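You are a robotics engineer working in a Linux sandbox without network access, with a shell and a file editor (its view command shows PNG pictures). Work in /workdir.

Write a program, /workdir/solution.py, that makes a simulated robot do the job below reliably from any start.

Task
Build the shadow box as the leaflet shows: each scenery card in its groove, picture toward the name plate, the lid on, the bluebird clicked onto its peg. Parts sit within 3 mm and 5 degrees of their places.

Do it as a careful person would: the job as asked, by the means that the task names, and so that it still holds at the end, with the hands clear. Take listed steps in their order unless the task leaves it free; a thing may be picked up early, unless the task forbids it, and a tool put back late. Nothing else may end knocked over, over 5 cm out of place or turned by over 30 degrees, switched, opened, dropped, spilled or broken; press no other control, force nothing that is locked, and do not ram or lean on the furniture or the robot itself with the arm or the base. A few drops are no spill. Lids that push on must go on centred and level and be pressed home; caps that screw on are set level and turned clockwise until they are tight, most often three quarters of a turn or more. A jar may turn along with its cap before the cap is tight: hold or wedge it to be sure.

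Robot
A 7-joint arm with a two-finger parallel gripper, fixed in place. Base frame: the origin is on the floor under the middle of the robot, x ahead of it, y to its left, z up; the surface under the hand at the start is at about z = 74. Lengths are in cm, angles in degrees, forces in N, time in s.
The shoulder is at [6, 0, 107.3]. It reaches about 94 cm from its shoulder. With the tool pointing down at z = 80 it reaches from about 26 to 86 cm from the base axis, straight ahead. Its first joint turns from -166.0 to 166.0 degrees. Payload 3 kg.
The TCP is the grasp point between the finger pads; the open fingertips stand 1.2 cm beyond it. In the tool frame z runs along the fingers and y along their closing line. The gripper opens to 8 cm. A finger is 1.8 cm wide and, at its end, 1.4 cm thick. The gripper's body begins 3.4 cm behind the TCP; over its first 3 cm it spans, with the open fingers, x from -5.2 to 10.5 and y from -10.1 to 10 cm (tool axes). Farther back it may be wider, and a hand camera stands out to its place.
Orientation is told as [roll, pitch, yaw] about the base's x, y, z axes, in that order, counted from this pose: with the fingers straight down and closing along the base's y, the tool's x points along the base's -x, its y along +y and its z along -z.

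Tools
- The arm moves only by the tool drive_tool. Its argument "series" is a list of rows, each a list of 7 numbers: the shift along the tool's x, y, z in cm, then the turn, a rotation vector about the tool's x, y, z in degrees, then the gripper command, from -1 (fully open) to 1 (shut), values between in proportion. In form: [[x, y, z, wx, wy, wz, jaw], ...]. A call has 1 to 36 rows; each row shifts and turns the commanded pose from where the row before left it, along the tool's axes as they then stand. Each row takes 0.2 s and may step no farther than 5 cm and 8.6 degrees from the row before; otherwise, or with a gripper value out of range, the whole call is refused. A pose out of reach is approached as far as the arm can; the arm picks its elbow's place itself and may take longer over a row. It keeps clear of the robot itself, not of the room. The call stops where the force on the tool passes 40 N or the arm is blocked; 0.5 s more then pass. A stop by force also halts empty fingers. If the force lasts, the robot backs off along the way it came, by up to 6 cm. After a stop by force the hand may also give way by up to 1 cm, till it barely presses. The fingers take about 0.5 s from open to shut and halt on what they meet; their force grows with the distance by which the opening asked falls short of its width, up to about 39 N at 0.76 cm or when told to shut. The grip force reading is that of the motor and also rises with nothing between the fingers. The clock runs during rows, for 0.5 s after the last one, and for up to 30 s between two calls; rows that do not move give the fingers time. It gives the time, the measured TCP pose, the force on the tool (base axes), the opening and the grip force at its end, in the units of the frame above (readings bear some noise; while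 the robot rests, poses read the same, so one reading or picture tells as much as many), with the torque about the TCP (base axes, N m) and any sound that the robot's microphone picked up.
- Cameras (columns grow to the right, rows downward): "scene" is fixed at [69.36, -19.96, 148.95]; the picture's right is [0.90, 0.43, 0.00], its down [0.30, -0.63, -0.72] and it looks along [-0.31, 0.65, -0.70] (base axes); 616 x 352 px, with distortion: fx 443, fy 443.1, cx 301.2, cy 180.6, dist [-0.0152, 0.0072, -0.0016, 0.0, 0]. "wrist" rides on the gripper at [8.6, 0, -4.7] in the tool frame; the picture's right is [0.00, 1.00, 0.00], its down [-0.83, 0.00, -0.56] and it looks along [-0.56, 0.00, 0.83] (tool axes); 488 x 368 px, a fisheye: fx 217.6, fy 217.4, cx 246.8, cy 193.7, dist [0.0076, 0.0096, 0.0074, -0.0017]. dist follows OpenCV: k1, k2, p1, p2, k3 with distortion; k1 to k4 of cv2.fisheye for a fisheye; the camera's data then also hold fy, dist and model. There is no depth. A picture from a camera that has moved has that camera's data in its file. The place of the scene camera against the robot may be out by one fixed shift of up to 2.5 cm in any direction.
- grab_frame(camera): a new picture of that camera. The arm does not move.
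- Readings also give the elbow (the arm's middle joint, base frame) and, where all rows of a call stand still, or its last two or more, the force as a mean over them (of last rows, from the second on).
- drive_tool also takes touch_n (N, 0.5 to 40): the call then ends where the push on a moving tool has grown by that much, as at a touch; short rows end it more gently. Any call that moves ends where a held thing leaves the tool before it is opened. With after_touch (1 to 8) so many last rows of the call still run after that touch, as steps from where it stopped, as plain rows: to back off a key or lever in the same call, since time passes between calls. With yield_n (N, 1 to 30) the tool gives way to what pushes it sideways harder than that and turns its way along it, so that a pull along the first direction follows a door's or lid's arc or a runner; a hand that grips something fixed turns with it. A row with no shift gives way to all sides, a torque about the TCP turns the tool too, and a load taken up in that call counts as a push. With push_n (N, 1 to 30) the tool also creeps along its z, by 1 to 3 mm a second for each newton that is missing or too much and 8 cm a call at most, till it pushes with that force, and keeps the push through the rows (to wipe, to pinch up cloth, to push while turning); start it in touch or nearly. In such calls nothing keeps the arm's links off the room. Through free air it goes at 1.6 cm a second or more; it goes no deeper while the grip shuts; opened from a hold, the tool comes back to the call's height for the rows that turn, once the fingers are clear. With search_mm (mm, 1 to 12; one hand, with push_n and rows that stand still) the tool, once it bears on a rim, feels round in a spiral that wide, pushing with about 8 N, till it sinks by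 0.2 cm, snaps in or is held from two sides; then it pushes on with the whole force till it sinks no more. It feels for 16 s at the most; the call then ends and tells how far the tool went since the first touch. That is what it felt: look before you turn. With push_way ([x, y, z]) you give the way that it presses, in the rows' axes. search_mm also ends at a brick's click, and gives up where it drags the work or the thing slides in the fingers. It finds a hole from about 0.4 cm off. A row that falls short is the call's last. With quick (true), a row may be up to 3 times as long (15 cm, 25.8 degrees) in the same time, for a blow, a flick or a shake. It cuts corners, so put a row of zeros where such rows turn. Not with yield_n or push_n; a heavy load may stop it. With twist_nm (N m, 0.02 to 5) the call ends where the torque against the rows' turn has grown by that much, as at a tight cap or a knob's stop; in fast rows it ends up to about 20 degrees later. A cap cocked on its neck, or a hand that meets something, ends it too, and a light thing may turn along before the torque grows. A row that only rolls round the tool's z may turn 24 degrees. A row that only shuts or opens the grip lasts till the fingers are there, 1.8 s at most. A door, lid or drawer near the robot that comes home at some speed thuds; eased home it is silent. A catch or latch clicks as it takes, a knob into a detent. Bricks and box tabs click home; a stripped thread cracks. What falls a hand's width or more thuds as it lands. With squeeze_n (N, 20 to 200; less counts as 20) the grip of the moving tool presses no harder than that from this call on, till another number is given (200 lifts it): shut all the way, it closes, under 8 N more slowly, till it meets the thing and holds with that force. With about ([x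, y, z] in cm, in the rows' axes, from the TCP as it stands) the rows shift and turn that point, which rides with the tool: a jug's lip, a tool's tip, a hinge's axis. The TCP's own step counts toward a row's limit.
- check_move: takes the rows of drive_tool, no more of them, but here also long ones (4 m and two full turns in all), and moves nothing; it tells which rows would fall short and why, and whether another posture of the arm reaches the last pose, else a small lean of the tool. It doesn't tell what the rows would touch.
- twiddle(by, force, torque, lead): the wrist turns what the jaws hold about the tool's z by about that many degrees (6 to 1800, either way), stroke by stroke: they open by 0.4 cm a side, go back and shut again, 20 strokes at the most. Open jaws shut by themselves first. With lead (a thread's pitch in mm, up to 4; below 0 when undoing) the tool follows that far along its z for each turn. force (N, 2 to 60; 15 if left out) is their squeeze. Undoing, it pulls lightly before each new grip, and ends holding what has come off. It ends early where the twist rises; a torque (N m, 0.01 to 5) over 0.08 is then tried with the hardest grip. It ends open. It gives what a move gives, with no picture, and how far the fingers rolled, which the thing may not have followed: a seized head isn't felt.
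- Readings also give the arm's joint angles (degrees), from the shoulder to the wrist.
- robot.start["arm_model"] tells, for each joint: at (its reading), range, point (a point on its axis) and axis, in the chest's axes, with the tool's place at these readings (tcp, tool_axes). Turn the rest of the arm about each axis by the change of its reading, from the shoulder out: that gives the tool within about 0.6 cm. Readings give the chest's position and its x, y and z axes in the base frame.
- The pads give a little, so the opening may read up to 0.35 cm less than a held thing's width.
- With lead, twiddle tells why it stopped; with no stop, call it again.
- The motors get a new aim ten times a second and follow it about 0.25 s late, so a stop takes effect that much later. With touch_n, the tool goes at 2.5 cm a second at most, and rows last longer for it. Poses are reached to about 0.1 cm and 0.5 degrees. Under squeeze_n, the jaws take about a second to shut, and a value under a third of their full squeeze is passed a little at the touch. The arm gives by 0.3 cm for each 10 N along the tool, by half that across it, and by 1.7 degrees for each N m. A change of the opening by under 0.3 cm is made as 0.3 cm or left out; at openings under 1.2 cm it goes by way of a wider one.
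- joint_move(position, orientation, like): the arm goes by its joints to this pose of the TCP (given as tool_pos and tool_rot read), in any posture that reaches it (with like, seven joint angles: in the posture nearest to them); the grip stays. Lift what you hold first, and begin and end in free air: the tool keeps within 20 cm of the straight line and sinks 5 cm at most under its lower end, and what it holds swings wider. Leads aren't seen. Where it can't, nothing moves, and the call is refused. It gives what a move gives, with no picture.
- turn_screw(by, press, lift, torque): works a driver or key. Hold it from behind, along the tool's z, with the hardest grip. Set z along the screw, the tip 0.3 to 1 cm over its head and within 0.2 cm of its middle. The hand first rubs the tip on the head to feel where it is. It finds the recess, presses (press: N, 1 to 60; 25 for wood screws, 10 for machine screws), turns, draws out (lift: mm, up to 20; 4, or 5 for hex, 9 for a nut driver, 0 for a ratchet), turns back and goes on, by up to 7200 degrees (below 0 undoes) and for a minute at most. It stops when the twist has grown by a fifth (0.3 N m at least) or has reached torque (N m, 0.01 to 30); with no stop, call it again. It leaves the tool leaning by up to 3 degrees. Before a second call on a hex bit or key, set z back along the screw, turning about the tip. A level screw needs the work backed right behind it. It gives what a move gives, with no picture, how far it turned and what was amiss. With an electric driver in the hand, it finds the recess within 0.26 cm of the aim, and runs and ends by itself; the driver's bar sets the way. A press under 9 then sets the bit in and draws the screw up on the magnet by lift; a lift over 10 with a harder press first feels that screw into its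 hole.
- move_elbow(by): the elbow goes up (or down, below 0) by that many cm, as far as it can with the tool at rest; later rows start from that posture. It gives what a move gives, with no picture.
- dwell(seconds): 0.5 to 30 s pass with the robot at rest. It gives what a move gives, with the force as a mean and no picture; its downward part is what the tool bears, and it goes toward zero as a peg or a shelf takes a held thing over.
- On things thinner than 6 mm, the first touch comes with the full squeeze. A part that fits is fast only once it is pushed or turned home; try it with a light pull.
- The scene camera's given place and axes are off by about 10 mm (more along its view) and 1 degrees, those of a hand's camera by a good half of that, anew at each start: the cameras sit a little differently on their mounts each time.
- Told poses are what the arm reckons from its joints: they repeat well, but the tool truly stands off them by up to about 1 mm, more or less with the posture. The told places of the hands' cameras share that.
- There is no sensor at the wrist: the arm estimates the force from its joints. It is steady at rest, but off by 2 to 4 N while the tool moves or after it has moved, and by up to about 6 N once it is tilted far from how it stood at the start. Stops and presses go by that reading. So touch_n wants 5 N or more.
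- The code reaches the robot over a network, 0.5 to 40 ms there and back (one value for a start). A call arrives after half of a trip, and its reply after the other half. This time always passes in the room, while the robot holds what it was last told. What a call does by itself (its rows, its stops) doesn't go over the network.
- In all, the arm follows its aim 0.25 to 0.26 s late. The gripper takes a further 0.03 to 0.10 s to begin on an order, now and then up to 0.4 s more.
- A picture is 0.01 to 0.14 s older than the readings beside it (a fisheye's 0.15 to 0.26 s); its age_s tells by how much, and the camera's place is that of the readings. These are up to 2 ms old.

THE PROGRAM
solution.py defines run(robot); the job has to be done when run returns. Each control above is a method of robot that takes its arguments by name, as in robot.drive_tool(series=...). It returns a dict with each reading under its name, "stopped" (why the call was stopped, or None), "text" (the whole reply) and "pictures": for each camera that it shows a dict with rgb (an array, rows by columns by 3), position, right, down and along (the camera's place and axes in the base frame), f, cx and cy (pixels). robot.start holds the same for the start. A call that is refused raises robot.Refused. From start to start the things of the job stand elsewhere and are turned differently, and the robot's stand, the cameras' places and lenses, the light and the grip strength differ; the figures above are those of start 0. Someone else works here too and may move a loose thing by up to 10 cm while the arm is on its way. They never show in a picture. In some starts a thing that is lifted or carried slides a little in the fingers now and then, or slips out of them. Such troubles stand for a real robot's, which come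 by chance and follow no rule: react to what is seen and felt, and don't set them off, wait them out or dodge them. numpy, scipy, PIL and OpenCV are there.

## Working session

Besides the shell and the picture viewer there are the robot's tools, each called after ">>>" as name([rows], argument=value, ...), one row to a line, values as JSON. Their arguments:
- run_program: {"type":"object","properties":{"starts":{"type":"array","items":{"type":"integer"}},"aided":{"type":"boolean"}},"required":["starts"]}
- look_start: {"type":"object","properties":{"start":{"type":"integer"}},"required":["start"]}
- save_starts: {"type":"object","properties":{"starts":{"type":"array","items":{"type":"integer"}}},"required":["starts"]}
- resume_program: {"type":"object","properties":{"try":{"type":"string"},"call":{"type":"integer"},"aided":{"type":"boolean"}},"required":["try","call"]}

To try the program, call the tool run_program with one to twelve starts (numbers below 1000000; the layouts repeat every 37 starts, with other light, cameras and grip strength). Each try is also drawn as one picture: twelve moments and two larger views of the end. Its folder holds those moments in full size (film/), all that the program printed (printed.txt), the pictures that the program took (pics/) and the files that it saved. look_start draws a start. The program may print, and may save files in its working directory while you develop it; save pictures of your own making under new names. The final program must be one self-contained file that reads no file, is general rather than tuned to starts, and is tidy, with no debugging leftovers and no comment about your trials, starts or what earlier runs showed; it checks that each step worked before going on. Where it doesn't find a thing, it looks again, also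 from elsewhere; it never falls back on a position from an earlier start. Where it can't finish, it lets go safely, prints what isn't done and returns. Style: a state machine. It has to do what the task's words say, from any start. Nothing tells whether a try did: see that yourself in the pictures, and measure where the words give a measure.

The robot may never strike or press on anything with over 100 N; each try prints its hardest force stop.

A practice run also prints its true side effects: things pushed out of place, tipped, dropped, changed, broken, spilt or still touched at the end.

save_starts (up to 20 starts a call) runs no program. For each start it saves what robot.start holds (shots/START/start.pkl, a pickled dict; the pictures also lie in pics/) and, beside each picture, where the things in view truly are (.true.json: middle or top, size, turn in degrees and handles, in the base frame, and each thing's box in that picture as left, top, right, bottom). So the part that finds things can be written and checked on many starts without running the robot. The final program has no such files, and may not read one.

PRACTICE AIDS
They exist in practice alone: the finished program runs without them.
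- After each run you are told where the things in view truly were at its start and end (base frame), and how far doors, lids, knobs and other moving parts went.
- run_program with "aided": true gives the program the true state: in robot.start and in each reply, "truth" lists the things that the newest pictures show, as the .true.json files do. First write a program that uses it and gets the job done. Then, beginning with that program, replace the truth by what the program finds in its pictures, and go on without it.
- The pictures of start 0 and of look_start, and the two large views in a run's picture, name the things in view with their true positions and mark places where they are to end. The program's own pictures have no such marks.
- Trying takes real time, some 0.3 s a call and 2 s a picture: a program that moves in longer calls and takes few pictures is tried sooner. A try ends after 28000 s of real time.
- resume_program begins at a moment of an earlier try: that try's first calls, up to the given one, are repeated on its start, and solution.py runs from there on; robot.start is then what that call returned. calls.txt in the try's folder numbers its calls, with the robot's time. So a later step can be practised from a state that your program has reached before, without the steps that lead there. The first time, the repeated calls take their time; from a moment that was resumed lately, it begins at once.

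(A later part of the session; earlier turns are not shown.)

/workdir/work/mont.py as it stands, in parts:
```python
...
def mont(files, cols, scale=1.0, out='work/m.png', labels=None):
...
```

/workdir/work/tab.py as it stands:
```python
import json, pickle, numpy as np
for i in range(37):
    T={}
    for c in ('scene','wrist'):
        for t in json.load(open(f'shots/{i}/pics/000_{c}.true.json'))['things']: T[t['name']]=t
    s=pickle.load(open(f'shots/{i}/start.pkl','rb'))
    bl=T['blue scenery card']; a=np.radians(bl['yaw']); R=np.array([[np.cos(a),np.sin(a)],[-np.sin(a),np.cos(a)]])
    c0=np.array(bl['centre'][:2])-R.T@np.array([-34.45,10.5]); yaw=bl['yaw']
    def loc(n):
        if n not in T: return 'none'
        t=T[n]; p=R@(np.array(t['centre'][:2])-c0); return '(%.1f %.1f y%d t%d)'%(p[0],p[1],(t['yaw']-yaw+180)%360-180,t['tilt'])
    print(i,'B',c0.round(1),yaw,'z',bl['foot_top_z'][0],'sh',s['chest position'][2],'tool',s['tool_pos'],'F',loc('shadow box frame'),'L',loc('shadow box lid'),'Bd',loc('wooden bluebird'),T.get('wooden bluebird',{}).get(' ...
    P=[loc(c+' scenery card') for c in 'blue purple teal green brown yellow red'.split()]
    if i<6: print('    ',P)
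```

```bash
cd /workdir; cat src/30_shape.py src/40_kit.py
```

```text
# ---------------------------------------------------------------- shapes


class Solid:
    """A convex prism: a polygon drawn out along one axis."""

    def __init__(self, polygon, axis, low, high, colour=(0, 0, 0)):
        polygon = np.asarray(polygon, float)
        n = len(polygon)
        self.colour = colour
        self.corners = np.vstack([np.insert(polygon, axis, level, axis=1) for level in (low, high)])
        step = np.roll(polygon, -1, 0) - polygon
        outward = np.c_[step[:, 1], -step[:, 0]] / np.linalg.norm(step, axis=1)[:, None]
        outward *= np.sign(np.sum(outward * (polygon - polygon.mean(0)), 1))[:, None]
        self.normals = np.vstack([np.insert(outward, axis, 0, axis=1), -np.eye(3)[axis], np.eye(3)[axis]])
        self.offsets = np.r_[np.sum(outward * polygon, 1), -low, high]
        i, j = np.arange(n), (np.arange(n) + 1) % n
        self.edges = np.r_[np.c_[i, j], np.c_[i + n, j + n], np.c_[j, j + n]]
        self.faces = np.r_[np.c_[i, 0 * i + n], np.c_[i, 0 * i + n + 1], np.c_[i, j]]
        self.colours = np.tile(np.array(colour, float), (n + 2, 1))

    def coat(self, direction, colour):
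        """Gives the face that looks in this direction a colour of its own."""
        self.colours[self.normals @ direction > 0.99] = colour
        return self

    def span(self, eye, offsets):
        """Where the lines eye + t * offsets enter and leave the solid, and the face of entry."""
        slope = self.normals @ offsets.T
        slope[np.abs(slope) < 1e-9] = 1e-9
        t = (self.offsets - self.normals @ eye)[:, None] / slope
        entries = np.where(slope < 0, t, -np.inf)
        return entries.max(0), np.where(slope > 0, t, np.inf).min(0), entries.argmax(0)


def box(x, y, z, colour=(0, 0, 0)):
    x, y, z = sorted(x), sorted(y), sorted(z)
    return Solid([(x[0], y[0]), (x[1], y[0]), (x[1], y[1]), (x[0], y[1])], 2, z[0], z[1], colour)


def cylinder(radius, low, high, colour, sides):
    angles = np.linspace(0, 2 * np.pi, sides, endpoint=False)
    return Solid(radius * np.c_[np.cos(angles), np.sin(angles)], 2, low, high, colour)


def hidden(solids, eye, points, slack=0.03):
    """Which of the points lie behind or in one of the solids, seen from the eye."""
    offsets = points - eye
    length = np.linalg.norm(offsets, axis=-1)
    out = np.zeros(length.shape, bool)
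    for solid in solids:
        enter, leave, _ = solid.span(eye, offsets)
        out |= (np.minimum(leave, 1) - np.maximum(enter, 0)) * length > slack
    return out


def paint(solids, eye, rays, up):
    """The colour that each ray should meet (NaN where it misses), lit from above."""
    depth, colours = np.full(len(rays), np.inf), np.full((len(rays), 3), np.nan)
    for solid in solids:
        enter, leave, face = solid.span(eye, rays)
        hit = (enter > 0) & (enter < leave) & (enter < depth - 1e-6)
        lit = solid.colours * (0.65 + 0.35 * (solid.normals @ up))[:, None]
        depth[hit], colours[hit] = enter[hit], lit[face[hit]]
    return colours


class Shape:
    """A thing made of solids, with spots along its edges to be matched in pictures."""

    def __init__(self, solids, spacing, keep=None):
        self.solids = solids
        starts = np.vstack([s.corners[s.edges[:, 0]] for s in solids])
        steps = np.vstack([s.corners[s.edges[:, 1]] for s in solids]) - starts
        sides = np.vstack([s.normals[s.faces] for s in solids])
        lengths = np.linalg.norm(steps, axis=1)
        counts = np.maximum(1, np.round(lengths / spacing)).astype(int)
        edge = np.repeat(np.arange(len(starts)), counts)
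        along = np.concatenate([(np.arange(n) + 0.5) / n for n in counts])
        self.spots = starts[edge] + steps[edge] * along[:, None]
        self.tangents = (steps / lengths[:, None])[edge]
        self.sides = sides[edge]
        self.sharp = np.sum(self.sides[:, 0] * self.sides[:, 1], 1) < 0.85
        self.usable = np.ones(len(edge), bool) if keep is None else keep(self.spots)
        owner = np.repeat(np.arange(len(solids)), [len(s.edges) for s in solids])[edge]
        self.usable &= ~self.seams(owner)

    def seams(self, owner):
        """Spots where two solids of one colour join flush, so that no edge shows."""
        out = np.zeros(len(owner), bool)
        colours = np.array([str(s.colour) for s in self.solids])[owner]
        for index, solid in enumerate(self.solids):
            level = self.spots @ solid.normals.T - solid.offsets
            flush = (np.abs(level) < 1e-3) & (np.max(self.sides @ solid.normals.T, 1) > 0.999)
            beyond = self.spots + 0.02 * self.sides.sum(1)
            near = (level.max(1) < 1e-3) & (np.sum(beyond @ solid.normals.T - solid.offsets > 0, 1) <= 1)
            out |= near & flush.any(1) & (owner != index) & (colours == str(solid.colour))
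        return out

    def visible(self, eye):
        """Indices of the spots that show as edges from the eye (in the shape's axes)."""
        facing = np.einsum("nij,nj->ni", self.sides, eye - self.spots) > 0
        index = np.flatnonzero(self.usable & facing.any(1) & (self.sharp | ~facing.all(1)))
        return index[~hidden(self.solids, eye, self.spots[index])]


# ---------------------------------------------------------------- the kit and the hand

# The leaflet's order, from the back groove to the one at the name plate.
CARDS = ("blue", "purple", "teal", "green", "brown", "yellow", "red")
CARD_COLOURS = {
    "blue": (70, 125, 175), "purple": (105, 60, 145), "teal": (20, 110, 110), "green": (70, 130, 35),
    "brown": (110, 60, 35), "yellow": (200, 165, 35), "red": (160, 35, 35),
}
CARD_BACK = (150, 138, 122)
MAT, TABLE, WOOD, WALNUT = (100, 112, 120), (220, 192, 135), (195, 160, 105), (115, 78, 58)
CREAM, BRASS, SHADOW = (205, 200, 180), (205, 185, 100), (48, 38, 24)
BIRD_BLUE, BIRD_WING, BIRD_BREAST = (70, 120, 185), (50, 78, 145), (215, 115, 50)

BOARD_LENGTH, BOARD_WIDTH, BOARD_THICKNESS = 84.0, 31.0, 0.9
TABLE_LEVEL = 74.0
STANDS = [(-34.5, y) for y in (10.5, 3.5, -3.5)] + [(-18.5, y) for y in (10.5, 3.5, -3.5, -10.5)]
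CARD_WIDTH, CARD_HEIGHT, CARD_THICKNESS = 13.0, 10.0, 0.2
FRAME_HEIGHT, FRAME_FLOOR = 11.7, 1.55
GROOVES = 2.4 * (3 - np.arange(7))
LID_SKIRT, LID_TOP, LID_BLOCK, LID_PEG = 0.8, 1.2, 3.4, 4.4
BIRD_HEIGHT, BIRD_THICKNESS, BIRD_TIPS = 3.65, 1.4, 3.0


def board_solids():
    """Origin in the middle of the top; the card stands are at the -x end."""
    x, y = BOARD_LENGTH / 2, BOARD_WIDTH / 2
    solids = [box((-x, x), (-y, y), (-BOARD_THICKNESS, 0), MAT)]
    for x, y in STANDS:
        solids += [box((x - 4.55, x + 4.55), (y + s * 0.15, y + s * 1.22), (0, 1.6), WOOD) for s in (-1, 1)]
    return solids


def card_solid(colour):
    """Origin in the middle of the lower edge; the picture faces -y."""
    x, y = CARD_WIDTH / 2, CARD_THICKNESS / 2
    return box((-x, x), (-y, y), (0, CARD_HEIGHT), CARD_COLOURS[colour]).coat((0, 1, 0), CARD_BACK)


def frame_solids():
    """Origin in the middle of the foot; the name plate is at -y."""
    top, floor, end = FRAME_HEIGHT, FRAME_FLOOR, 8.6
    solids = [
        box((-6.65, 6.65), (-end, end), (0, floor), (150, 145, 130)),
        box((-6.0, 6.0), (-10.4, -end), (0, 1.2), WALNUT),
        box((-3.8, 3.8), (-10.15, -8.9), (0.1, 1.22), BRASS),
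    ]

    def flank(groove, side):
        return [(groove + side * 0.44, top), (groove + side * 0.15, top - 0.44), (groove + side * 0.15, floor)]

    fronts = [flank(g, 1) for g in GROOVES] + [[(-end, top), (-end, floor)]]
    backs = [[(end, top), (end, floor)]] + [flank(g, -1) for g in GROOVES]
    for s in (-1, 1):
        solids.append(box((s * 6.65, s * 7.6), (-end, end), (0, top), CREAM).coat((-s, 0, 0), SHADOW))
        for front, back in zip(fronts, backs):
            rib = Solid(front + back[::-1], 0, *sorted((s * 5.96, s * 6.65)), WOOD)
            rib.colours[(np.abs(rib.normals[:, 1]) > 0.99) & (rib.offsets < end - 0.1)] = SHADOW
            solids.append(rib)
    return solids


def lid_solids():
    """Origin in the middle of the skirt's lower rim; the middle bar runs along y."""
    z = (LID_SKIRT, LID_TOP)
    solids = [
        box((-0.9, 0.9), (-7.82, 7.82), z, WALNUT),
        box((-1.1, 1.1), (-2.4, 2.4), (LID_TOP, LID_BLOCK), WOOD),
        cylinder(0.27, LID_BLOCK, LID_PEG - 0.05, WOOD, 12),
    ]
    for s in (-1, 1):
        solids += [
            box((s * 6.22, s * 8.2), (-9.2, 9.2), z, WALNUT),
            box((-6.22, 6.22), (s * 7.82, s * 9.2), z, WALNUT),
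            box((s * 7.8, s * 8.2), (-9.2, 9.2), (0, LID_SKIRT), WALNUT),
            box((-7.8, 7.8), (s * 8.8, s * 9.2), (0, LID_SKIRT), WALNUT),
        ]
    return solids


BIRD_OUTLINE = [
    [(-2.48, 2.93), (-2.42, 3.22), (-2.25, 3.33), (-2.02, 3.25), (-1.15, 2.74), (-1.45, 2.33), (-2.3, 2.73)],
    [(-1.45, 2.33), (-1.15, 2.74), (0.2, 2.76), (1.7, 2.58), (1.58, 2.24), (1.4, 1.83), (1.15, 1.48),
     (0.8, 1.22), (-0.4, 1.2), (-0.8, 1.4), (-1.1, 1.68)],
    [(0.2, 2.76), (0.65, 3.43), (0.95, 3.65), (1.3, 3.69), (1.55, 3.58), (1.85, 3.25), (1.85, 2.8), (1.7, 2.58)],
    [(1.85, 3.25), (2.4, 3.0), (1.85, 2.8)],
]
BIRD_PATCHES = [
    (BIRD_WING, [(-1.38, 2.38), (-1.08, 2.7), (0.2, 2.74), (0.55, 2.55), (-0.55, 2.04), (-1.05, 2.08)]),
    (BIRD_BREAST, [(0.2, 1.85), (0.38, 2.3), (0.75, 2.55), (1.2, 2.57), (1.58, 2.32), (1.39, 1.84),
                   (1.14, 1.49), (0.79, 1.23), (0.45, 1.22), (0.26, 1.5)]),
]


def bird_solids():
    """Origin at the mouth of the socket; the beak points along x."""
    half = BIRD_THICKNESS / 2
    solids = [cylinder(1.1, 0, 1.2, WOOD, 24)]
    solids += [Solid(outline, 1, -half, half, BIRD_BLUE) for outline in BIRD_OUTLINE]
    for colour, outline in BIRD_PATCHES:
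        solids += [Solid(outline, 1, *sorted((s * (half - 0.002), s * (half + 0.002))), colour) for s in (-1, 1)]
    return solids


def hand_solids(width, margin=0.0):
    """The fingers at this opening, the gripper's body and what stands out from it, in tool axes."""
    m, half = margin, width / 2
    solids = [box((-2.4 - m, 2.4 + m), (-10.2 - m, 10.2 + m), (-12, -3.4 + m))]
    solids.append(box((-5.2 - m, -2.4), (-2.6 - m, 2.6 + m), (-12, -4.45 + m)))
    for s in (-1, 1):
        solids.append(box((-0.9 - m, 0.9 + m), (s * (half - m / 2), s * (half + 1.4 + m)), (-1.1 - m, 1.2 + m)))
        solids.append(box((-1.1 - m, 1.1 + m), (s * (half + 0.6), s * (half + 2.7 + m)), (-3.4, -0.9 + m)))
    return solids


BOARD = Shape(board_solids(), 0.8, lambda p: (np.abs(p[:, 2]) < 0.01) | (p[:, 2] > 1.5))
FRAME = Shape(frame_solids(), 0.35, lambda p: p[:, 2] > 0.05)
ROUGH_FRAME = Shape(FRAME.solids, 1.0, lambda p: p[:, 2] > 0.05)
LID = Shape(lid_solids(), 0.3, lambda p: p[:, 2] > LID_TOP - 0.2)
BIRD = Shape(bird_solids(), 0.15)
CARD_SHAPES = {c: Shape([card_solid(c)], 0.2, lambda p: p[:, 2] > 2.0) for c in CARDS}
```

```bash
cd /workdir; cat src/50_match.py; cat work/lib.py work/arm_dev.py work/mont.py
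```

```text
# ---------------------------------------------------------------- matching shapes to pictures

Sighting = namedtuple("Sighting", "pose score count")
Edges = namedtuple("Edges", "spots pixels normals weights expected")


def match_edges(view, shape, place, reach, screens):
    """For each edge spot in sight, the likeliest picture edge within reach pixels across it."""
    eye = apply(inverse(place), view.eye)
    index = shape.visible(eye)
    index = index[view.shows(apply(place, shape.spots[index]), screens)]
    spots = shape.spots[index]
    pixels = view.pixels(apply(place, spots))
    along = view.pixels(apply(place, spots + 0.02 * shape.tangents[index])) - pixels
    along /= np.linalg.norm(along, axis=1, keepdims=True) + 1e-9
    across = np.c_[-along[:, 1], along[:, 0]]
    before, after = (paint(shape.solids, eye, view.rays(pixels + d * across) @ place[:3, :3], place[2, :3])
                     for d in (-0.7, 0.7))
    outline = np.isnan(before[:, 0]) != np.isnan(after[:, 0])
    change = np.nan_to_num(after - before)
    useful = outline | (np.linalg.norm(change, axis=1) > 20)
    spots, pixels, along, across, before, after, outline, change = (
        a[useful] for a in (spots, pixels, along, across, before, after, outline, change))

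    steps = np.arange(-reach - 2, reach + 2.01, 0.5)
    line = pixels[:, None] + across[:, None] * steps[:, None]
    profile = sum(view.sample(line + d * along[:, None]) for d in (-1, 0, 1)) / 3
    slope = profile[:, 4:-2] - profile[:, 2:-4]
    change /= np.linalg.norm(change, axis=1, keepdims=True) + 1e-9
    strength = np.where(outline[:, None], np.linalg.norm(slope, axis=-1), np.einsum("nsc,nc->ns", slope, change))
    # On an outline the background is unknown, but the inner side should look more like the thing.
    own = np.nan_to_num(np.fmax(before, after))[:, None]
    likeness = unlikeness(profile[:, 6:], own) - unlikeness(profile[:, :-6], own)
    likeness *= np.where(np.isnan(after[:, :1]), 1, -1)
    belief = np.where(outline[:, None], np.clip(0.7 + 4 * likeness, 0.2, 1), 1)
    steps = steps[3:-3]
    merit = np.minimum(strength, 35) * belief * np.exp(-0.5 * (steps / (0.7 * reach)) ** 2)
    middle = strength[:, 1:-1]
    merit = np.where((middle >= strength[:, :-2]) & (middle > strength[:, 2:]) & (middle > 4), merit[:, 1:-1], 0)
    row, best = np.arange(len(spots)), merit.argmax(1) + 1
    a, b, c = (strength[row, best + d] for d in (-1, 0, 1))
    offset = steps[best] + 0.25 * (a - c) / np.minimum(a - 2 * b + c, -1e-6)
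    found = merit.max(1) > 0
    weights = np.minimum(b / 20, 1) * belief[row, best]
    return Edges(spots[found], (pixels + across * offset[:, None])[found], across[found], weights[found], len(spots))


def fit(shape, start, views, leeway, reaches=(5, 3, 2, 2), screens=(), mount_leeway=None):
    """Moves the shape from its start until its edges lie on those of the pictures.

    leeway holds the spread expected along and about the shape's axes. With mount_leeway the
    camera's seat on the hand is solved for too, and left in the views. The score is the share
    of the expected edges that the pictures bear out.
    """
    spread = np.array([*leeway, *(mount_leeway or ())], float)
    x, mount = np.zeros(len(spread)), views[0].mount

    def placed(x):
        if mount_leeway:
            for view in views:
                view.mount = mount @ nudge(x[6:])
        return start @ nudge(x[:6])

    def misses(x):
        place = placed(x)
        return np.concatenate([np.sum((view.pixels(apply(place, e.spots)) - e.pixels) * e.normals, 1)
                               for view, e in zip(views, edges)])

    for reach in reaches:
        place = placed(x)
        edges = [match_edges(view, shape, place, reach, screens) for view in views]
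        weights, miss = np.concatenate([e.weights for e in edges]), misses(x)
        slopes = np.stack([(misses(x + 1e-3 * unit) - miss) / 1e-3 for unit in np.eye(len(x))], 1)
        step = np.zeros(len(x))
        for _ in range(8):
            w = weights / (1 + ((miss + slopes @ step) / max(0.4, reach / 4)) ** 2)
            step = -np.linalg.solve(slopes.T @ (slopes * w[:, None]) + np.diag(spread ** -2.0),
                                    slopes.T @ (w * miss) + x / spread ** 2)
        x = x + step
    expected = sum(e.expected for e in edges)
    score = np.sum(np.minimum(2 * weights, 1) * (np.abs(misses(x)) < 0.8)) / max(expected, 1)
    return Sighting(placed(x), float(score), expected)


class Plan:
    """A grid of points on a level plane, for looking at pictures as if from straight above."""

    def __init__(self, place, half_length, half_width, cell):
        self.place, self.cell = place, cell
        self.xs, self.ys = np.arange(-half_length, half_length, cell), np.arange(-half_width, half_width, cell)
        x, y = np.meshgrid(self.xs, self.ys)
        self.points = apply(place, np.stack([x, y, 0 * x], -1))

    def picture(self, view, screens=()):
        return view.sample(view.pixels(self.points)), view.shows(self.points, screens)

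    def pose_at(self, row, column, yaw):
        return self.place @ flat(self.xs[column], self.ys[row], 0, yaw)


def correlate(image, kernel):
    return cv2.filter2D(np.float32(image), -1, np.float32(kernel), borderType=cv2.BORDER_CONSTANT)


def peaks(scores, plan, yaws, count, apart):
    """The poses of the best scores (by yaw, row and column), each well apart from the others."""
    scores, out, cells = scores.copy(), [], int(apart / plan.cell)
    for _ in range(count):
        k, row, column = np.unravel_index(scores.argmax(), scores.shape)
        out.append(plan.pose_at(row, column, yaws[k]))
        near = np.abs(wrap(2 * (yaws - yaws[k]))) < 40
        scores[near, max(row - cells, 0):row + cells + 1, max(column - cells, 0):column + cells + 1] = -np.inf
    return out


def search_board(views):
    """Where a board-sized patch is much bluer than the table round it."""
    plan = Plan(shift(30, 0, TABLE_LEVEL + BOARD_THICKNESS), 110, 130, 1.5)
    x, y = np.meshgrid(*[np.arange(-36, 37) * plan.cell] * 2)
    yaws = np.arange(0, 180, 3.0)
    scores = np.zeros((len(yaws), *plan.points.shape[:2]))
    for view in views:
        rgb, seen = plan.picture(view)
        blue = np.log((rgb[..., 2] + 12) / (rgb[..., 0] + 12))
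        seen &= rgb.sum(-1) > 60
        for k, yaw in enumerate(np.radians(yaws)):
            outside = np.maximum(np.abs(x * np.cos(yaw) + y * np.sin(yaw)) - BOARD_LENGTH / 2,
                                 np.abs(y * np.cos(yaw) - x * np.sin(yaw)) - BOARD_WIDTH / 2)
            means, shares = [], []
            for band in ((outside < 0) & (outside > -6), (outside > 0) & (outside < 4)):
                shares.append(correlate(seen, band / band.sum()))
                means.append(correlate(blue * seen, band / band.sum()) / np.maximum(shares[-1], 0.05))
            scores[k] += (means[0] - means[1]) * np.minimum(*shares)
    distance = np.linalg.norm(plan.points[..., :2], axis=-1)
    scores[:, (distance < 35) | (distance > 95)] = -np.inf
    return peaks(scores, plan, yaws, 1, 0)[0]


def search_outline(shape, level, views, area, half_length, half_width, count, screens=()):
    """Likely poses, up to a half turn, of a shape that stands on the area: by its edges at one level."""
    plan = Plan(area @ shift(z=level), half_length + 13, half_width + 13, 0.3)
    field, weight = 0, 1e-6
    for view in views:
        rgb, seen = plan.picture(view, screens)
        slope = cv2.Sobel(rgb, cv2.CV_32F, 1, 0) / 8 + 1j * cv2.Sobel(rgb, cv2.CV_32F, 0, 1) / 8
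        doubled = np.sum(slope ** 2, -1)
        trust = seen / np.sum((plan.points - view.eye) ** 2, -1) ** 2 * 1e6
        field, weight = field + trust * doubled / (np.abs(doubled) + 150), weight + trust
    field = [cv2.GaussianBlur(np.float32(part(field / weight)), None, 0.8) for part in (np.real, np.imag)]
    chosen = shape.usable & (np.abs(shape.spots[:, 2] - level) < 0.01)
    spots, tangents = shape.spots[chosen] @ [1, 1j, 0], shape.tangents[chosen] @ [1, 1j, 0]
    yaws, scores = np.arange(0, 180, 3.0), []
    for spin in np.exp(1j * np.radians(yaws)):
        kernel, cells = np.zeros((91, 91), complex), spots * spin / plan.cell
        np.add.at(kernel, (np.rint(cells.imag).astype(int) + 45, np.rint(cells.real).astype(int) + 45),
                  -(tangents * spin) ** 2)
        scores.append(correlate(field[0], kernel.real) + correlate(field[1], kernel.imag))
    scores = np.array(scores)
    scores[:, np.abs(plan.ys) > half_width] = scores[:, :, np.abs(plan.xs) > half_length] = -np.inf
    return [place @ shift(z=-level) for place in peaks(scores, plan, yaws, count, 2.0)]


def best_of(sightings):
    return max(sightings, key=lambda s: s.score * min(s.count, 60))

import sys,pickle,json,glob,time
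sys.path.insert(0,'/workdir/work')
for _f in sorted(glob.glob('/workdir/src/*.py')): exec(compile(open(_f).read(),_f,'exec'))
from mont import mont
np.set_printoptions(suppress=True,linewidth=200,precision=2)
def draw(v,items,scale=2,crop=None,gamma=0.75):
    im=(255*np.clip(v.rgb[:,:,::-1]/255,0,1)**gamma).astype(np.uint8); im=cv2.resize(im,None,fx=scale,fy=scale,interpolation=cv2.INTER_CUBIC)
    for sh,T in items:
        P=apply(T,sh.spots[sh.visible(apply(inverse(T),v.eye))]); P=P[v.shows(P)]
        for u in v.pixels(P): cv2.circle(im,tuple(np.round(((u+0.5)*scale-0.5)*8).astype(int)),6,(0,0,255),-1,cv2.LINE_AA,3)
    if crop: im=im[crop[1]*scale:crop[3]*scale,crop[0]*scale:crop[2]*scale]
    return im
def start_truth(i):
    T={}
    for c in ('scene','wrist'):
        for t in json.load(open(f'/workdir/shots/{i%37}/pics/000_{c}.true.json'))['things']: T[t['name']]=t
    bl=T['blue scenery card']; T['B']=flat(*bl['centre'][:2],74.9,bl['yaw'])@shift(34.5,-10.5)
    return T
import pickle
class Arm:
    def __init__(s,robot):
        s.r=robot; s.last=robot.start; s.jaw=-1.; s.shots=[]; s.aim=s.tool
    @property
    def tool(s): return pose(s.last['tool_pos'],Rotation.from_euler('xyz',s.last['tool_rot'],degrees=True).as_matrix()@DOWN)
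    def rows(s,A,B,step,swing):
        d=B[:3,3]-A[:3,3]; rv=rotation_vector(A[:3,:3].T@B[:3,:3])
        n=int(max(1,np.ceil(norm(d)/step),np.ceil(norm(rv)/swing))); out=[]
        for i in range(n): out.append([float(v) for v in (*((A[:3,:3]@rotation(rv*i/n)).T@d/n),*(rv/n),s.jaw)])
        return out
    def still(s,n): return [[0,0,0,0,0,0,s.jaw]]*n
    def go(s,*Ts,step=3.,swing=7.,rest=2,**k):
        rows=[]
        for T in Ts: rows+=s.rows(s.aim,T,step,swing); s.aim=T
        rows+=s.still(rest)
        for i in range(0,len(rows),36):
            s.last=s.r.drive_tool(series=rows[i:i+36],**k)
            if s.last['stopped']: s.aim=s.tool; return s.last['stopped']
        e=difference(s.aim,s.tool)
        if not k and (norm(e[:3])>0.25 or norm(e[3:])>0.8): print('resync',e.round(2)); s.aim=s.tool
    def grip(s,w,n=4,**k):
        s.jaw=float(1-w/4); s.last=s.r.drive_tool(series=s.still(n),**k)
    def shot(s,tag,cam='wrist'):
        r=s.r.grab_frame(camera=cam)
        d=dict(r['pictures'][cam]); d['tag']=tag; d['reading']={k:v for k,v in s.last.items() if k not in('pictures','truth')}; d['truth']=r.get('truth'); d['aim']=s.aim
        s.shots.append(d); return d
    def show(s,t):
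        r=s.last; print(t,r['tool_pos'],'err',difference(s.aim,s.tool).round(2),'F',r['contact_force'],'w',r['width'],r['grasp_force'],r['stopped'],r['time_s'])
    def save(s): pickle.dump(s.shots,open('shots.pkl','wb'))
def truth(r): return {t['name']:t for t in r['truth']}
np.set_printoptions(suppress=True,linewidth=200)
import sys, cv2, numpy as np
def mont(files, cols, scale=1.0, out='work/m.png', labels=None):
    ims=[cv2.imread(f) if isinstance(f,str) else f for f in files]
    ims=[cv2.resize(i,None,fx=scale,fy=scale,interpolation=cv2.INTER_CUBIC if scale>1 else cv2.INTER_AREA) for i in ims]
    h=max(i.shape[0] for i in ims); w=max(i.shape[1] for i in ims)
    rows=(len(ims)+cols-1)//cols
    M=np.zeros((rows*h,cols*w,3),np.uint8)
    for k,i in enumerate(ims):
        r,c=divmod(k,cols); M[r*h:r*h+i.shape[0],c*w:c*w+i.shape[1]]=i
        if labels: cv2.putText(M,str(labels[k]),(c*w+4,r*h+16),cv2.FONT_HERSHEY_SIMPLEX,0.55,(0,255,255),2)
    cv2.imwrite(out,M)
```

View /workdir/start0/pics/000_scene.png

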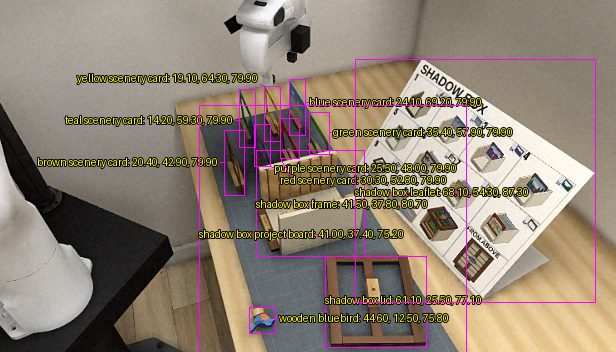

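```bash
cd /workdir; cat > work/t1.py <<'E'
from lib import *
S=pickle.load(open('/workdir/runs/006_start35/shots.pkl','rb'))
for i,s in enumerate(S): print(i,s['tag'],s['reading']['tool_pos'],s['reading']['tool_rot'],s['reading']['width'])
mont([np.ascontiguousarray(s['rgb'][:,:,::-1]) for s in S],6,0.55,'/workdir/work/a.png',[f"{i} {s['tag']}" for i,s in enumerate(S)])
E
cd work; python3 t1.py; python3 tab.py | head -50
```

```text
0 over [41.28, 32.77, 117.92] [-0.4, 0.2, -0.1] 8.01
1 jaw [41.28, 32.77, 117.92] [-0.4, 0.2, -0.1] 0.0
2 jaw [41.28, 32.77, 117.92] [-0.4, 0.2, -0.1] 0.38
3 jaw [41.28, 32.77, 117.92] [-0.4, 0.2, -0.1] 1.01
4 jaw [41.28, 32.77, 117.92] [-0.4, 0.2, -0.1] 2.42
5 jaw [41.28, 32.77, 117.92] [-0.4, 0.2, -0.1] 3.99
6 jaw [41.28, 32.77, 117.92] [-0.4, 0.2, -0.1] 8.01
7 frame [42.61, 32.86, 98.34] [0.2, 0.3, -44.8] 8.01
8 frame [44.15, 31.2, 92.68] [-0.2, -0.1, -44.9] 8.01
9 frame [46.89, 28.48, 91.33] [0.4, 19.8, -44.8] 8.01
10 frame [40.3, 35.17, 94.22] [-0.3, -19.7, -45.2] 8.01
11 frame [39.76, 28.45, 94.65] [19.8, 0.0, -44.9] 8.01
12 frame [46.9, 35.56, 94.76] [-19.7, -0.2, -45.0] 8.01
13 frame [43.59, 33.69, 94.56] [0.2, -0.2, 44.8] 8.01
14 frame [38.4, 28.5, 95.28] [0.0, -24.8, 44.9] 8.01
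15 frame [41.38, 33.97, 93.69] [-0.1, 0.2, 135.2] 8.01
16 frame [46.01, 37.02, 95.5] [20.0, -0.2, 135.2] 8.01
17 lid [57.28, 18.73, 92.84] [-0.3, 0.0, 135.3] 8.01
18 lid [62.59, 13.49, 89.26] [0.1, -35.0, 135.0] 8.01
19 lid [63.44, 12.66, 87.53] [0.2, -45.2, 134.6] 8.01
20 lid [58.79, 19.26, 90.95] [-0.4, -0.1, 45.1] 8.01
21 lid [52.94, 13.51, 89.3] [0.2, -34.9, 44.9] 8.01
22 lid [62.13, 15.86, 90.14] [20.1, -0.2, 45.1] 8.01
23 bird [66.71, 1.44, 82.39] [0.0, -0.1, 40.8] 8.01
24 bird [63.24, -1.45, 84.23] [0.0, -29.6, 41.3] 8.01
25 bird [68.58, -0.59, 81.79] [24.7, -0.2, 40.8] 8.01
26 bird [66.25, -4.54, 82.29] [0.2, 0.1, -49.0] 8.01
27 bird [63.3, -1.05, 84.23] [-0.2, -29.8, -49.1] 8.01
28 bird [67.62, -6.01, 79.5] [-0.2, 19.7, -48.9] 8.01
29 bird [60.29, -4.09, 82.39] [0.0, 0.4, -139.1] 8.01
30 bird [58.79, -5.41, 79.48] [0.1, 19.8, -139.1] 8.01
31 card [32.27, 45.63, 94.31] [0.2, 0.2, -44.9] 8.01
32 card [34.46, 47.76, 93.89] [0.0, 0.1, -44.9] 8.01
33 card [30.14, 43.52, 93.99] [-0.1, 0.2, -45.0] 8.01
34 card [28.41, 42.75, 94.94] [20.0, -0.4, -45.3] 8.01
35 card [35.12, 49.46, 94.96] [-20.0, 0.3, -45.0] 8.01
36 card [21.05, 57.1, 93.9] [-0.1, 0.1, -45.0] 8.01
37 card [23.16, 59.24, 93.95] [-0.1, 0.1, -45.0] 8.01
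38 card [19.05, 55.04, 93.93] [0.2, -0.3, -45.1] 8.01
39 card [17.18, 54.3, 94.96] [19.8, 0.0, -44.9] 8.01
40 card [23.94, 60.9, 94.97] [-19.8, -0.2, -45.0] 8.01Traceback (most recent call last):
  File "/workdir/work/tab.py", line 5, in <module>
    for t in json.load(open(f'shots/{i}/pics/000_{c}.true.json'))['things']: T[t['name']]=t
                       ~~~~^^^^^^^^^^^^^^^^^^^^^^^^^^^^^^^^^^^^^
FileNotFoundError: [Errno 2] No such file or directory: 'shots/0/pics/000_scene.true.json'
```

View /workdir/work/a.png

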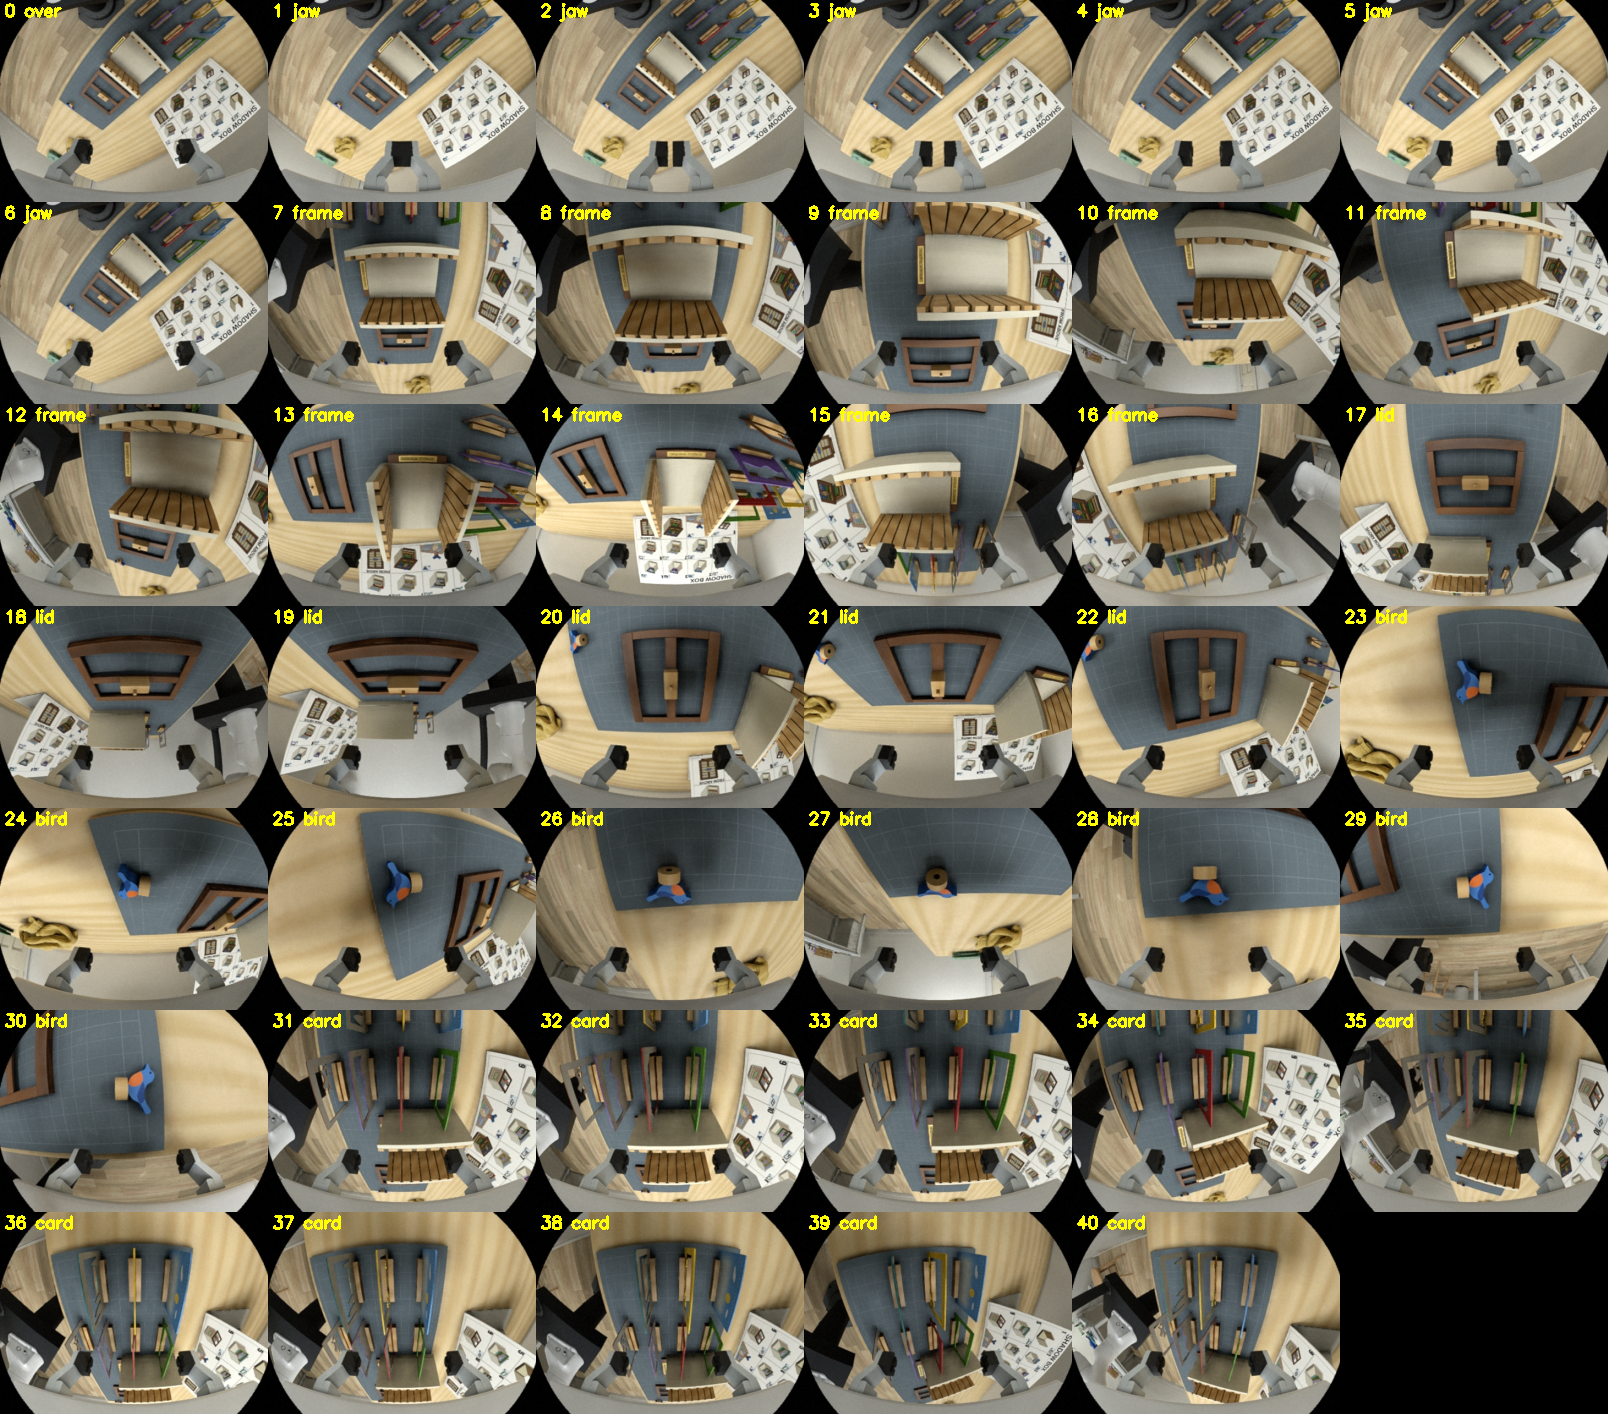

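```bash
cd /workdir; python3 work/tab.py | head -50
```

```text
0 B [41.  37.4] -45.0 z 74.9 sh 107.3 tool [32.9, 45.29, 106.62] F (0.1 0.6 y0 t0) L (22.6 5.8 y71 t0) Bd (20.1 -15.1 y92 t102) [74.1, 77.5] Lf (7.2 31.1 y10 t0)
     ['(-34.5 10.5 y0 t0)', '(-18.5 -3.5 y0 t0)', '(-34.5 -3.5 y0 t0)', '(-18.5 10.5 y0 t0)', '(-18.5 -10.7 y0 t2)', '(-34.5 3.5 y0 t0)', '(-18.5 3.3 y0 t3)']
1 B [37.4 48.5] -44.0 z 74.9 sh 107.3 tool [-6.17, 48.18, 112.91] F (0.5 8.5 y-91 t0) L (21.0 1.9 y0 t0) Bd (38.5 -14.1 y-179 t99) [74.5, 77.3] Lf none
     ['(-34.5 10.5 y0 t0)', '(-18.5 -3.6 y0 t0)', '(-34.5 -3.6 y0 t0)', '(-18.5 10.5 y0 t0)', '(-18.5 -10.6 y0 t2)', '(-34.5 3.5 y0 t0)', '(-18.5 3.3 y0 t3)']
2 B [39.1 45.4] -48.0 z 74.9 sh 107.3 tool [14.65, 48.59, 110.48] F (0.2 6.4 y103 t0) L (21.1 2.1 y0 t0) Bd (38.3 1.8 y-66 t99) [74.5, 77.3] Lf none
     ['(-34.5 10.5 y0 t0)', '(-18.4 -3.4 y0 t0)', '(-34.5 -3.5 y0 t0)', '(-18.5 10.6 y0 t0)', '(-18.5 -10.6 y0 t2)', '(-34.4 3.6 y0 t0)', '(-18.4 3.3 y0 t3)']
3 B [45.3 46.2] -45.0 z 74.9 sh 107.3 tool [37.55, 32.27, 102.31] F (6.2 -4.7 y5 t0) L (26.3 -11.3 y-89 t0) Bd (40.6 -1.9 y-145 t99) [74.5, 77.3] Lf none
     ['(-34.5 10.5 y0 t0)', '(-18.5 -3.5 y0 t0)', '(-34.5 -3.5 y0 t0)', '(-18.4 10.4 y0 t0)', '(-18.5 -10.7 y0 t2)', '(-34.4 3.5 y0 t0)', '(-18.5 3.3 y0 t3)']
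4 B [33.9 47.9] -44.0 z 74.9 sh 107.31 tool [49.09, 20.09, 106.34] F (0.0 0.7 y0 t0) L (20.4 -1.6 y102 t0) Bd (42.7 -0.9 y40 t112) [73.4, 77.9] Lf none
     ['(-34.5 10.5 y0 t0)', '(-18.5 -3.4 y0 t0)', '(-34.4 -3.5 y0 t0)', '(-18.5 10.6 y0 t0)', '(-18.4 -10.6 y0 t2)', '(-34.5 3.5 y0 t0)', '(-18.5 3.4 y0 t3)']
5 B [47.2 44.8] -47.0 z 74.9 sh 107.27 tool [40.5, 38.7, 102.7] F (1.8 -8.1 y-175 t0) L (22.3 4.1 y2 t0) Bd (39.7 -4.9 y149 t100) [74.4, 77.3] Lf (-4.5 30.8 y4 t0)
     ['(-34.5 10.5 y0 t0)', '(-18.5 -3.7 y0 t0)', '(-34.5 -3.5 y0 t0)', '(-18.5 10.4 y0 t0)', '(-18.6 -10.7 y0 t2)', '(-34.4 3.5 y0 t0)', '(-18.5 3.1 y0 t3)']
6 B [63.6 -2.4] -92.0 z 74.9 sh 107.31 tool [42.67, 22.6, 103.36] F (1.5 -4.3 y15 t0) L (22.2 -2.7 y-175 t0) Bd (35.9 -8.8 y108 t99) [74.5, 77.3] Lf none
7 B [42.7 41.6] -45.0 z 74.9 sh 107.3 tool [8.13, 46.02, 111.54] F (0.1 0.7 y0 t0) L (19.8 -1.0 y1 t0) Bd (33.9 -10.1 y-93 t99) [74.5, 77.3] Lf none
8 B [34.  50.4] -47.0 z 74.9 sh 107.31 tool [20.91, 35.99, 109.02] F (-0.1 0.3 y0 t0) L (20.2 -2.3 y-11 t0) Bd (38.9 -1.4 y-170 t99) [74.5, 77.3] Lf none
9 B [27.8 52.4] -45.0 z 74.9 sh 107.3 tool [40.48, 37.53, 102.31] F (-0.0 0.4 y0 t0) L (21.0 1.7 y0 t0) Bd (16.9 -16.4 y-28 t116) [73.5, 77.7] Lf (8.3 29.9 y-5 t0)
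10 B [50.2 49.1] -47.0 z 74.9 sh 107.32 tool [19.62, 40.18, 112.44] F (-0.8 -1.3 y173 t0) L (29.0 7.8 y-80 t0) Bd (12.7 -5.4 y154 t99) [74.5, 77.3] Lf none
11 B [51.5 48.5] -45.0 z 74.9 sh 107.28 tool [42.35, 22.75, 107.34] F (0.1 0.5 y0 t0) L (18.7 3.9 y-7 t0) Bd (30.1 -12.5 y111 t99) [74.5, 77.3] Lf none
12 B [48. 38.] -45.0 z 74.9 sh 107.31 tool [46.91, 27.96, 109.21] F (11.2 -3.2 y96 t0) L (42.2 1.4 y-146 t4) Bd (24.2 -16.4 y-70 t103) [73.5, 77.6] Lf none
13 B [42.9 52.6] -45.0 z 74.9 sh 107.3 tool [25.48, 46.38, 105.77] F (-0.2 4.6 y-11 t0) L (22.0 -5.5 y-103 t0) Bd (38.7 5.4 y95 t99) [74.5, 77.3] Lf none
14 B [63.4 -0.5] -89.0 z 74.9 sh 107.31 tool [46.8, 26.09, 106.49] F (0.8 -4.2 y83 t0) L (21.0 1.6 y0 t0) Bd (39.3 -3.0 y34 t99) [74.5, 77.3] Lf none
15 B [39.5 38.3] -47.0 z 74.9 sh 107.31 tool [34.65, 37.92, 104.56] F (0.1 0.6 y0 t0) L (21.4 -3.4 y171 t0) Bd (34.6 -7.7 y105 t99) [74.5, 77.3] Lf (-10.3 31.4 y3 t0)
16 B [33.6 51.5] -42.0 z 74.9 sh 107.32 tool [42.83, 18.2, 109.0] F (3.4 -9.9 y-5 t0) L (22.6 3.2 y-5 t0) Bd (21.0 -12.8 y136 t99) [74.5, 77.3] Lf none
17 B [37.1 39. ] -44.0 z 74.9 sh 107.31 tool [0.45, 51.19, 105.38] F (-0.2 -8.6 y-8 t0) L (28.8 -4.2 y-23 t0) Bd (11.4 -14.3 y89 t101) [74.2, 77.5] Lf none
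18 B [38.9 39.1] -45.0 z 74.9 sh 107.28 tool [18.93, 42.02, 108.17] F (-2.3 -0.4 y179 t0) L (24.2 -11.0 y83 t0) Bd (10.5 -14.7 y48 t102) [74.1, 77.6] Lf none
19 B [42.2 35.5] -44.0 z 74.9 sh 107.3 tool [8.47, 49.27, 105.21] F (0.0 0.7 y0 t0) L (17.3 -9.4 y-180 t0) Bd (32.3 -0.2 y-64 t99) [74.5, 77.3] Lf none
20 B [42.8 42. ] -45.0 z 74.9 sh 107.3 tool [48.31, 19.77, 109.5] F (0.1 0.6 y0 t0) L (20.4 6.0 y-159 t0) Bd (33.6 -14.5 y-5 t103) [74.3, 77.3] Lf none
21 B [41.  49.4] -44.0 z 74.9 sh 107.31 tool [35.56, 14.51, 112.09] F (-2.7 -0.4 y-178 t0) L (25.7 -2.1 y157 t0) Bd (40.6 -5.2 y67 t100) [74.5, 77.3] Lf none
22 B [47.7 42.5] -46.0 z 74.9 sh 107.29 tool [20.7, 46.66, 107.0] F (0.0 0.8 y0 t0) L (21.1 2.3 y0 t0) Bd (20.5 -11.9 y91 t99) [74.5, 77.3] Lf none
23 B [53.9 46.3] -46.0 z 74.9 sh 107.3 tool [47.0, 12.13, 102.88] F (1.7 4.3 y-14 t0) L (21.0 1.6 y0 t0) Bd (22.5 -13.3 y147 t99) [74.5, 77.3] Lf none
24 B [37.4 46. ] -47.0 z 74.9 sh 107.3 tool [8.33, 53.45, 109.27] F (0.0 0.5 y0 t0) L (21.0 1.8 y0 t0) Bd (20.3 -13.1 y-153 t99) [74.5, 77.3] Lf none
25 B [40.5 36.4] -42.0 z 74.9 sh 107.29 tool [20.91, 39.89, 109.3] F (1.4 -8.4 y-15 t0) L (21.0 2.1 y0 t0) Bd (29.2 -14.0 y-134 t99) [74.5, 77.3] Lf none
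26 B [27.7 50.3] -44.0 z 74.9 sh 107.3 tool [15.03, 48.18, 105.39] F (0.0 0.6 y0 t0) L (21.0 1.9 y0 t0) Bd (31.5 5.8 y-84 t99) [74.5, 77.3] Lf none
27 B [40.5 50. ] -45.0 z 74.9 sh 107.3 tool [21.42, 32.23, 104.13] F (0.2 0.9 y0 t0) L (23.3 7.3 y-77 t0) Bd (19.4 -10.7 y-164 t99) [74.5, 77.3] Lf none
28 B [41.8 34.9] -42.0 z 74.9 sh 107.3 tool [36.17, 32.37, 104.05] F (2.0 -0.2 y-86 t0) L (26.8 5.0 y121 t0) Bd (38.5 -14.1 y112 t99) [74.4, 77.3] Lf (2.2 29.6 y-4 t0)
29 B [56.3 45.2] -44.0 z 74.9 sh 107.3 tool [37.42, 21.48, 111.17] F (-1.9 -3.4 y-173 t0) L (21.0 1.6 y0 t0) Bd (32.1 -16.3 y3 t125) [73.5, 77.6] Lf none
30 B [44.9 41.2] -45.0 z 74.9 sh 107.28 tool [37.44, 30.89, 110.67] F (-0.0 0.5 y0 t0) L (19.4 0.8 y175 t0) Bd (15.5 -16.8 y174 t80) [74.0, 76.8] Lf none
31 B [52.9 44.1] -47.0 z 74.9 sh 107.32 tool [47.46, -0.1, 106.76] F (1.9 -4.6 y-89 t0) L (28.3 -4.8 y-178 t0) Bd (41.3 -9.0 y55 t101) [74.1, 77.6] Lf none
32 B [47.5 42.7] -48.0 z 74.9 sh 107.3 tool [47.68, 8.98, 106.28] F (0.6 -0.1 y-76 t0) L (21.1 2.2 y0 t0) Bd (26.3 -12.6 y-99 t99) [74.5, 77.3] Lf none
33 B [39.  49.7] -45.0 z 74.9 sh 107.31 tool [43.45, 21.74, 102.47] F (0.7 -8.0 y-14 t0) L (21.1 2.3 y0 t0) Bd (23.7 -10.1 y170 t99) [74.5, 77.3] Lf none
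34 B [51.9 39.1] -43.0 z 74.9 sh 107.3 tool [1.21, 44.52, 107.06] F (-1.9 1.6 y173 t0) L (19.5 6.4 y167 t0) Bd (36.9 -11.8 y14 t99) [74.5, 77.3] Lf none
35 B [41.5 31.7] -45.0 z 74.9 sh 107.3 tool [37.66, 30.56, 107.43] F (0.1 0.6 y0 t0) L (21.0 2.0 y0 t0) Bd (38.9 -7.8 y86 t99) [74.5, 77.3] Lf none
36 B [37.1 47.4] -43.0 z 74.9 sh 107.31 tool [7.06, 38.69, 103.09] F (1.2 -3.2 y98 t0) L (21.8 3.8 y-5 t0) Bd (26.1 -13.5 y-78 t99) [74.5, 77.3] Lf none
```

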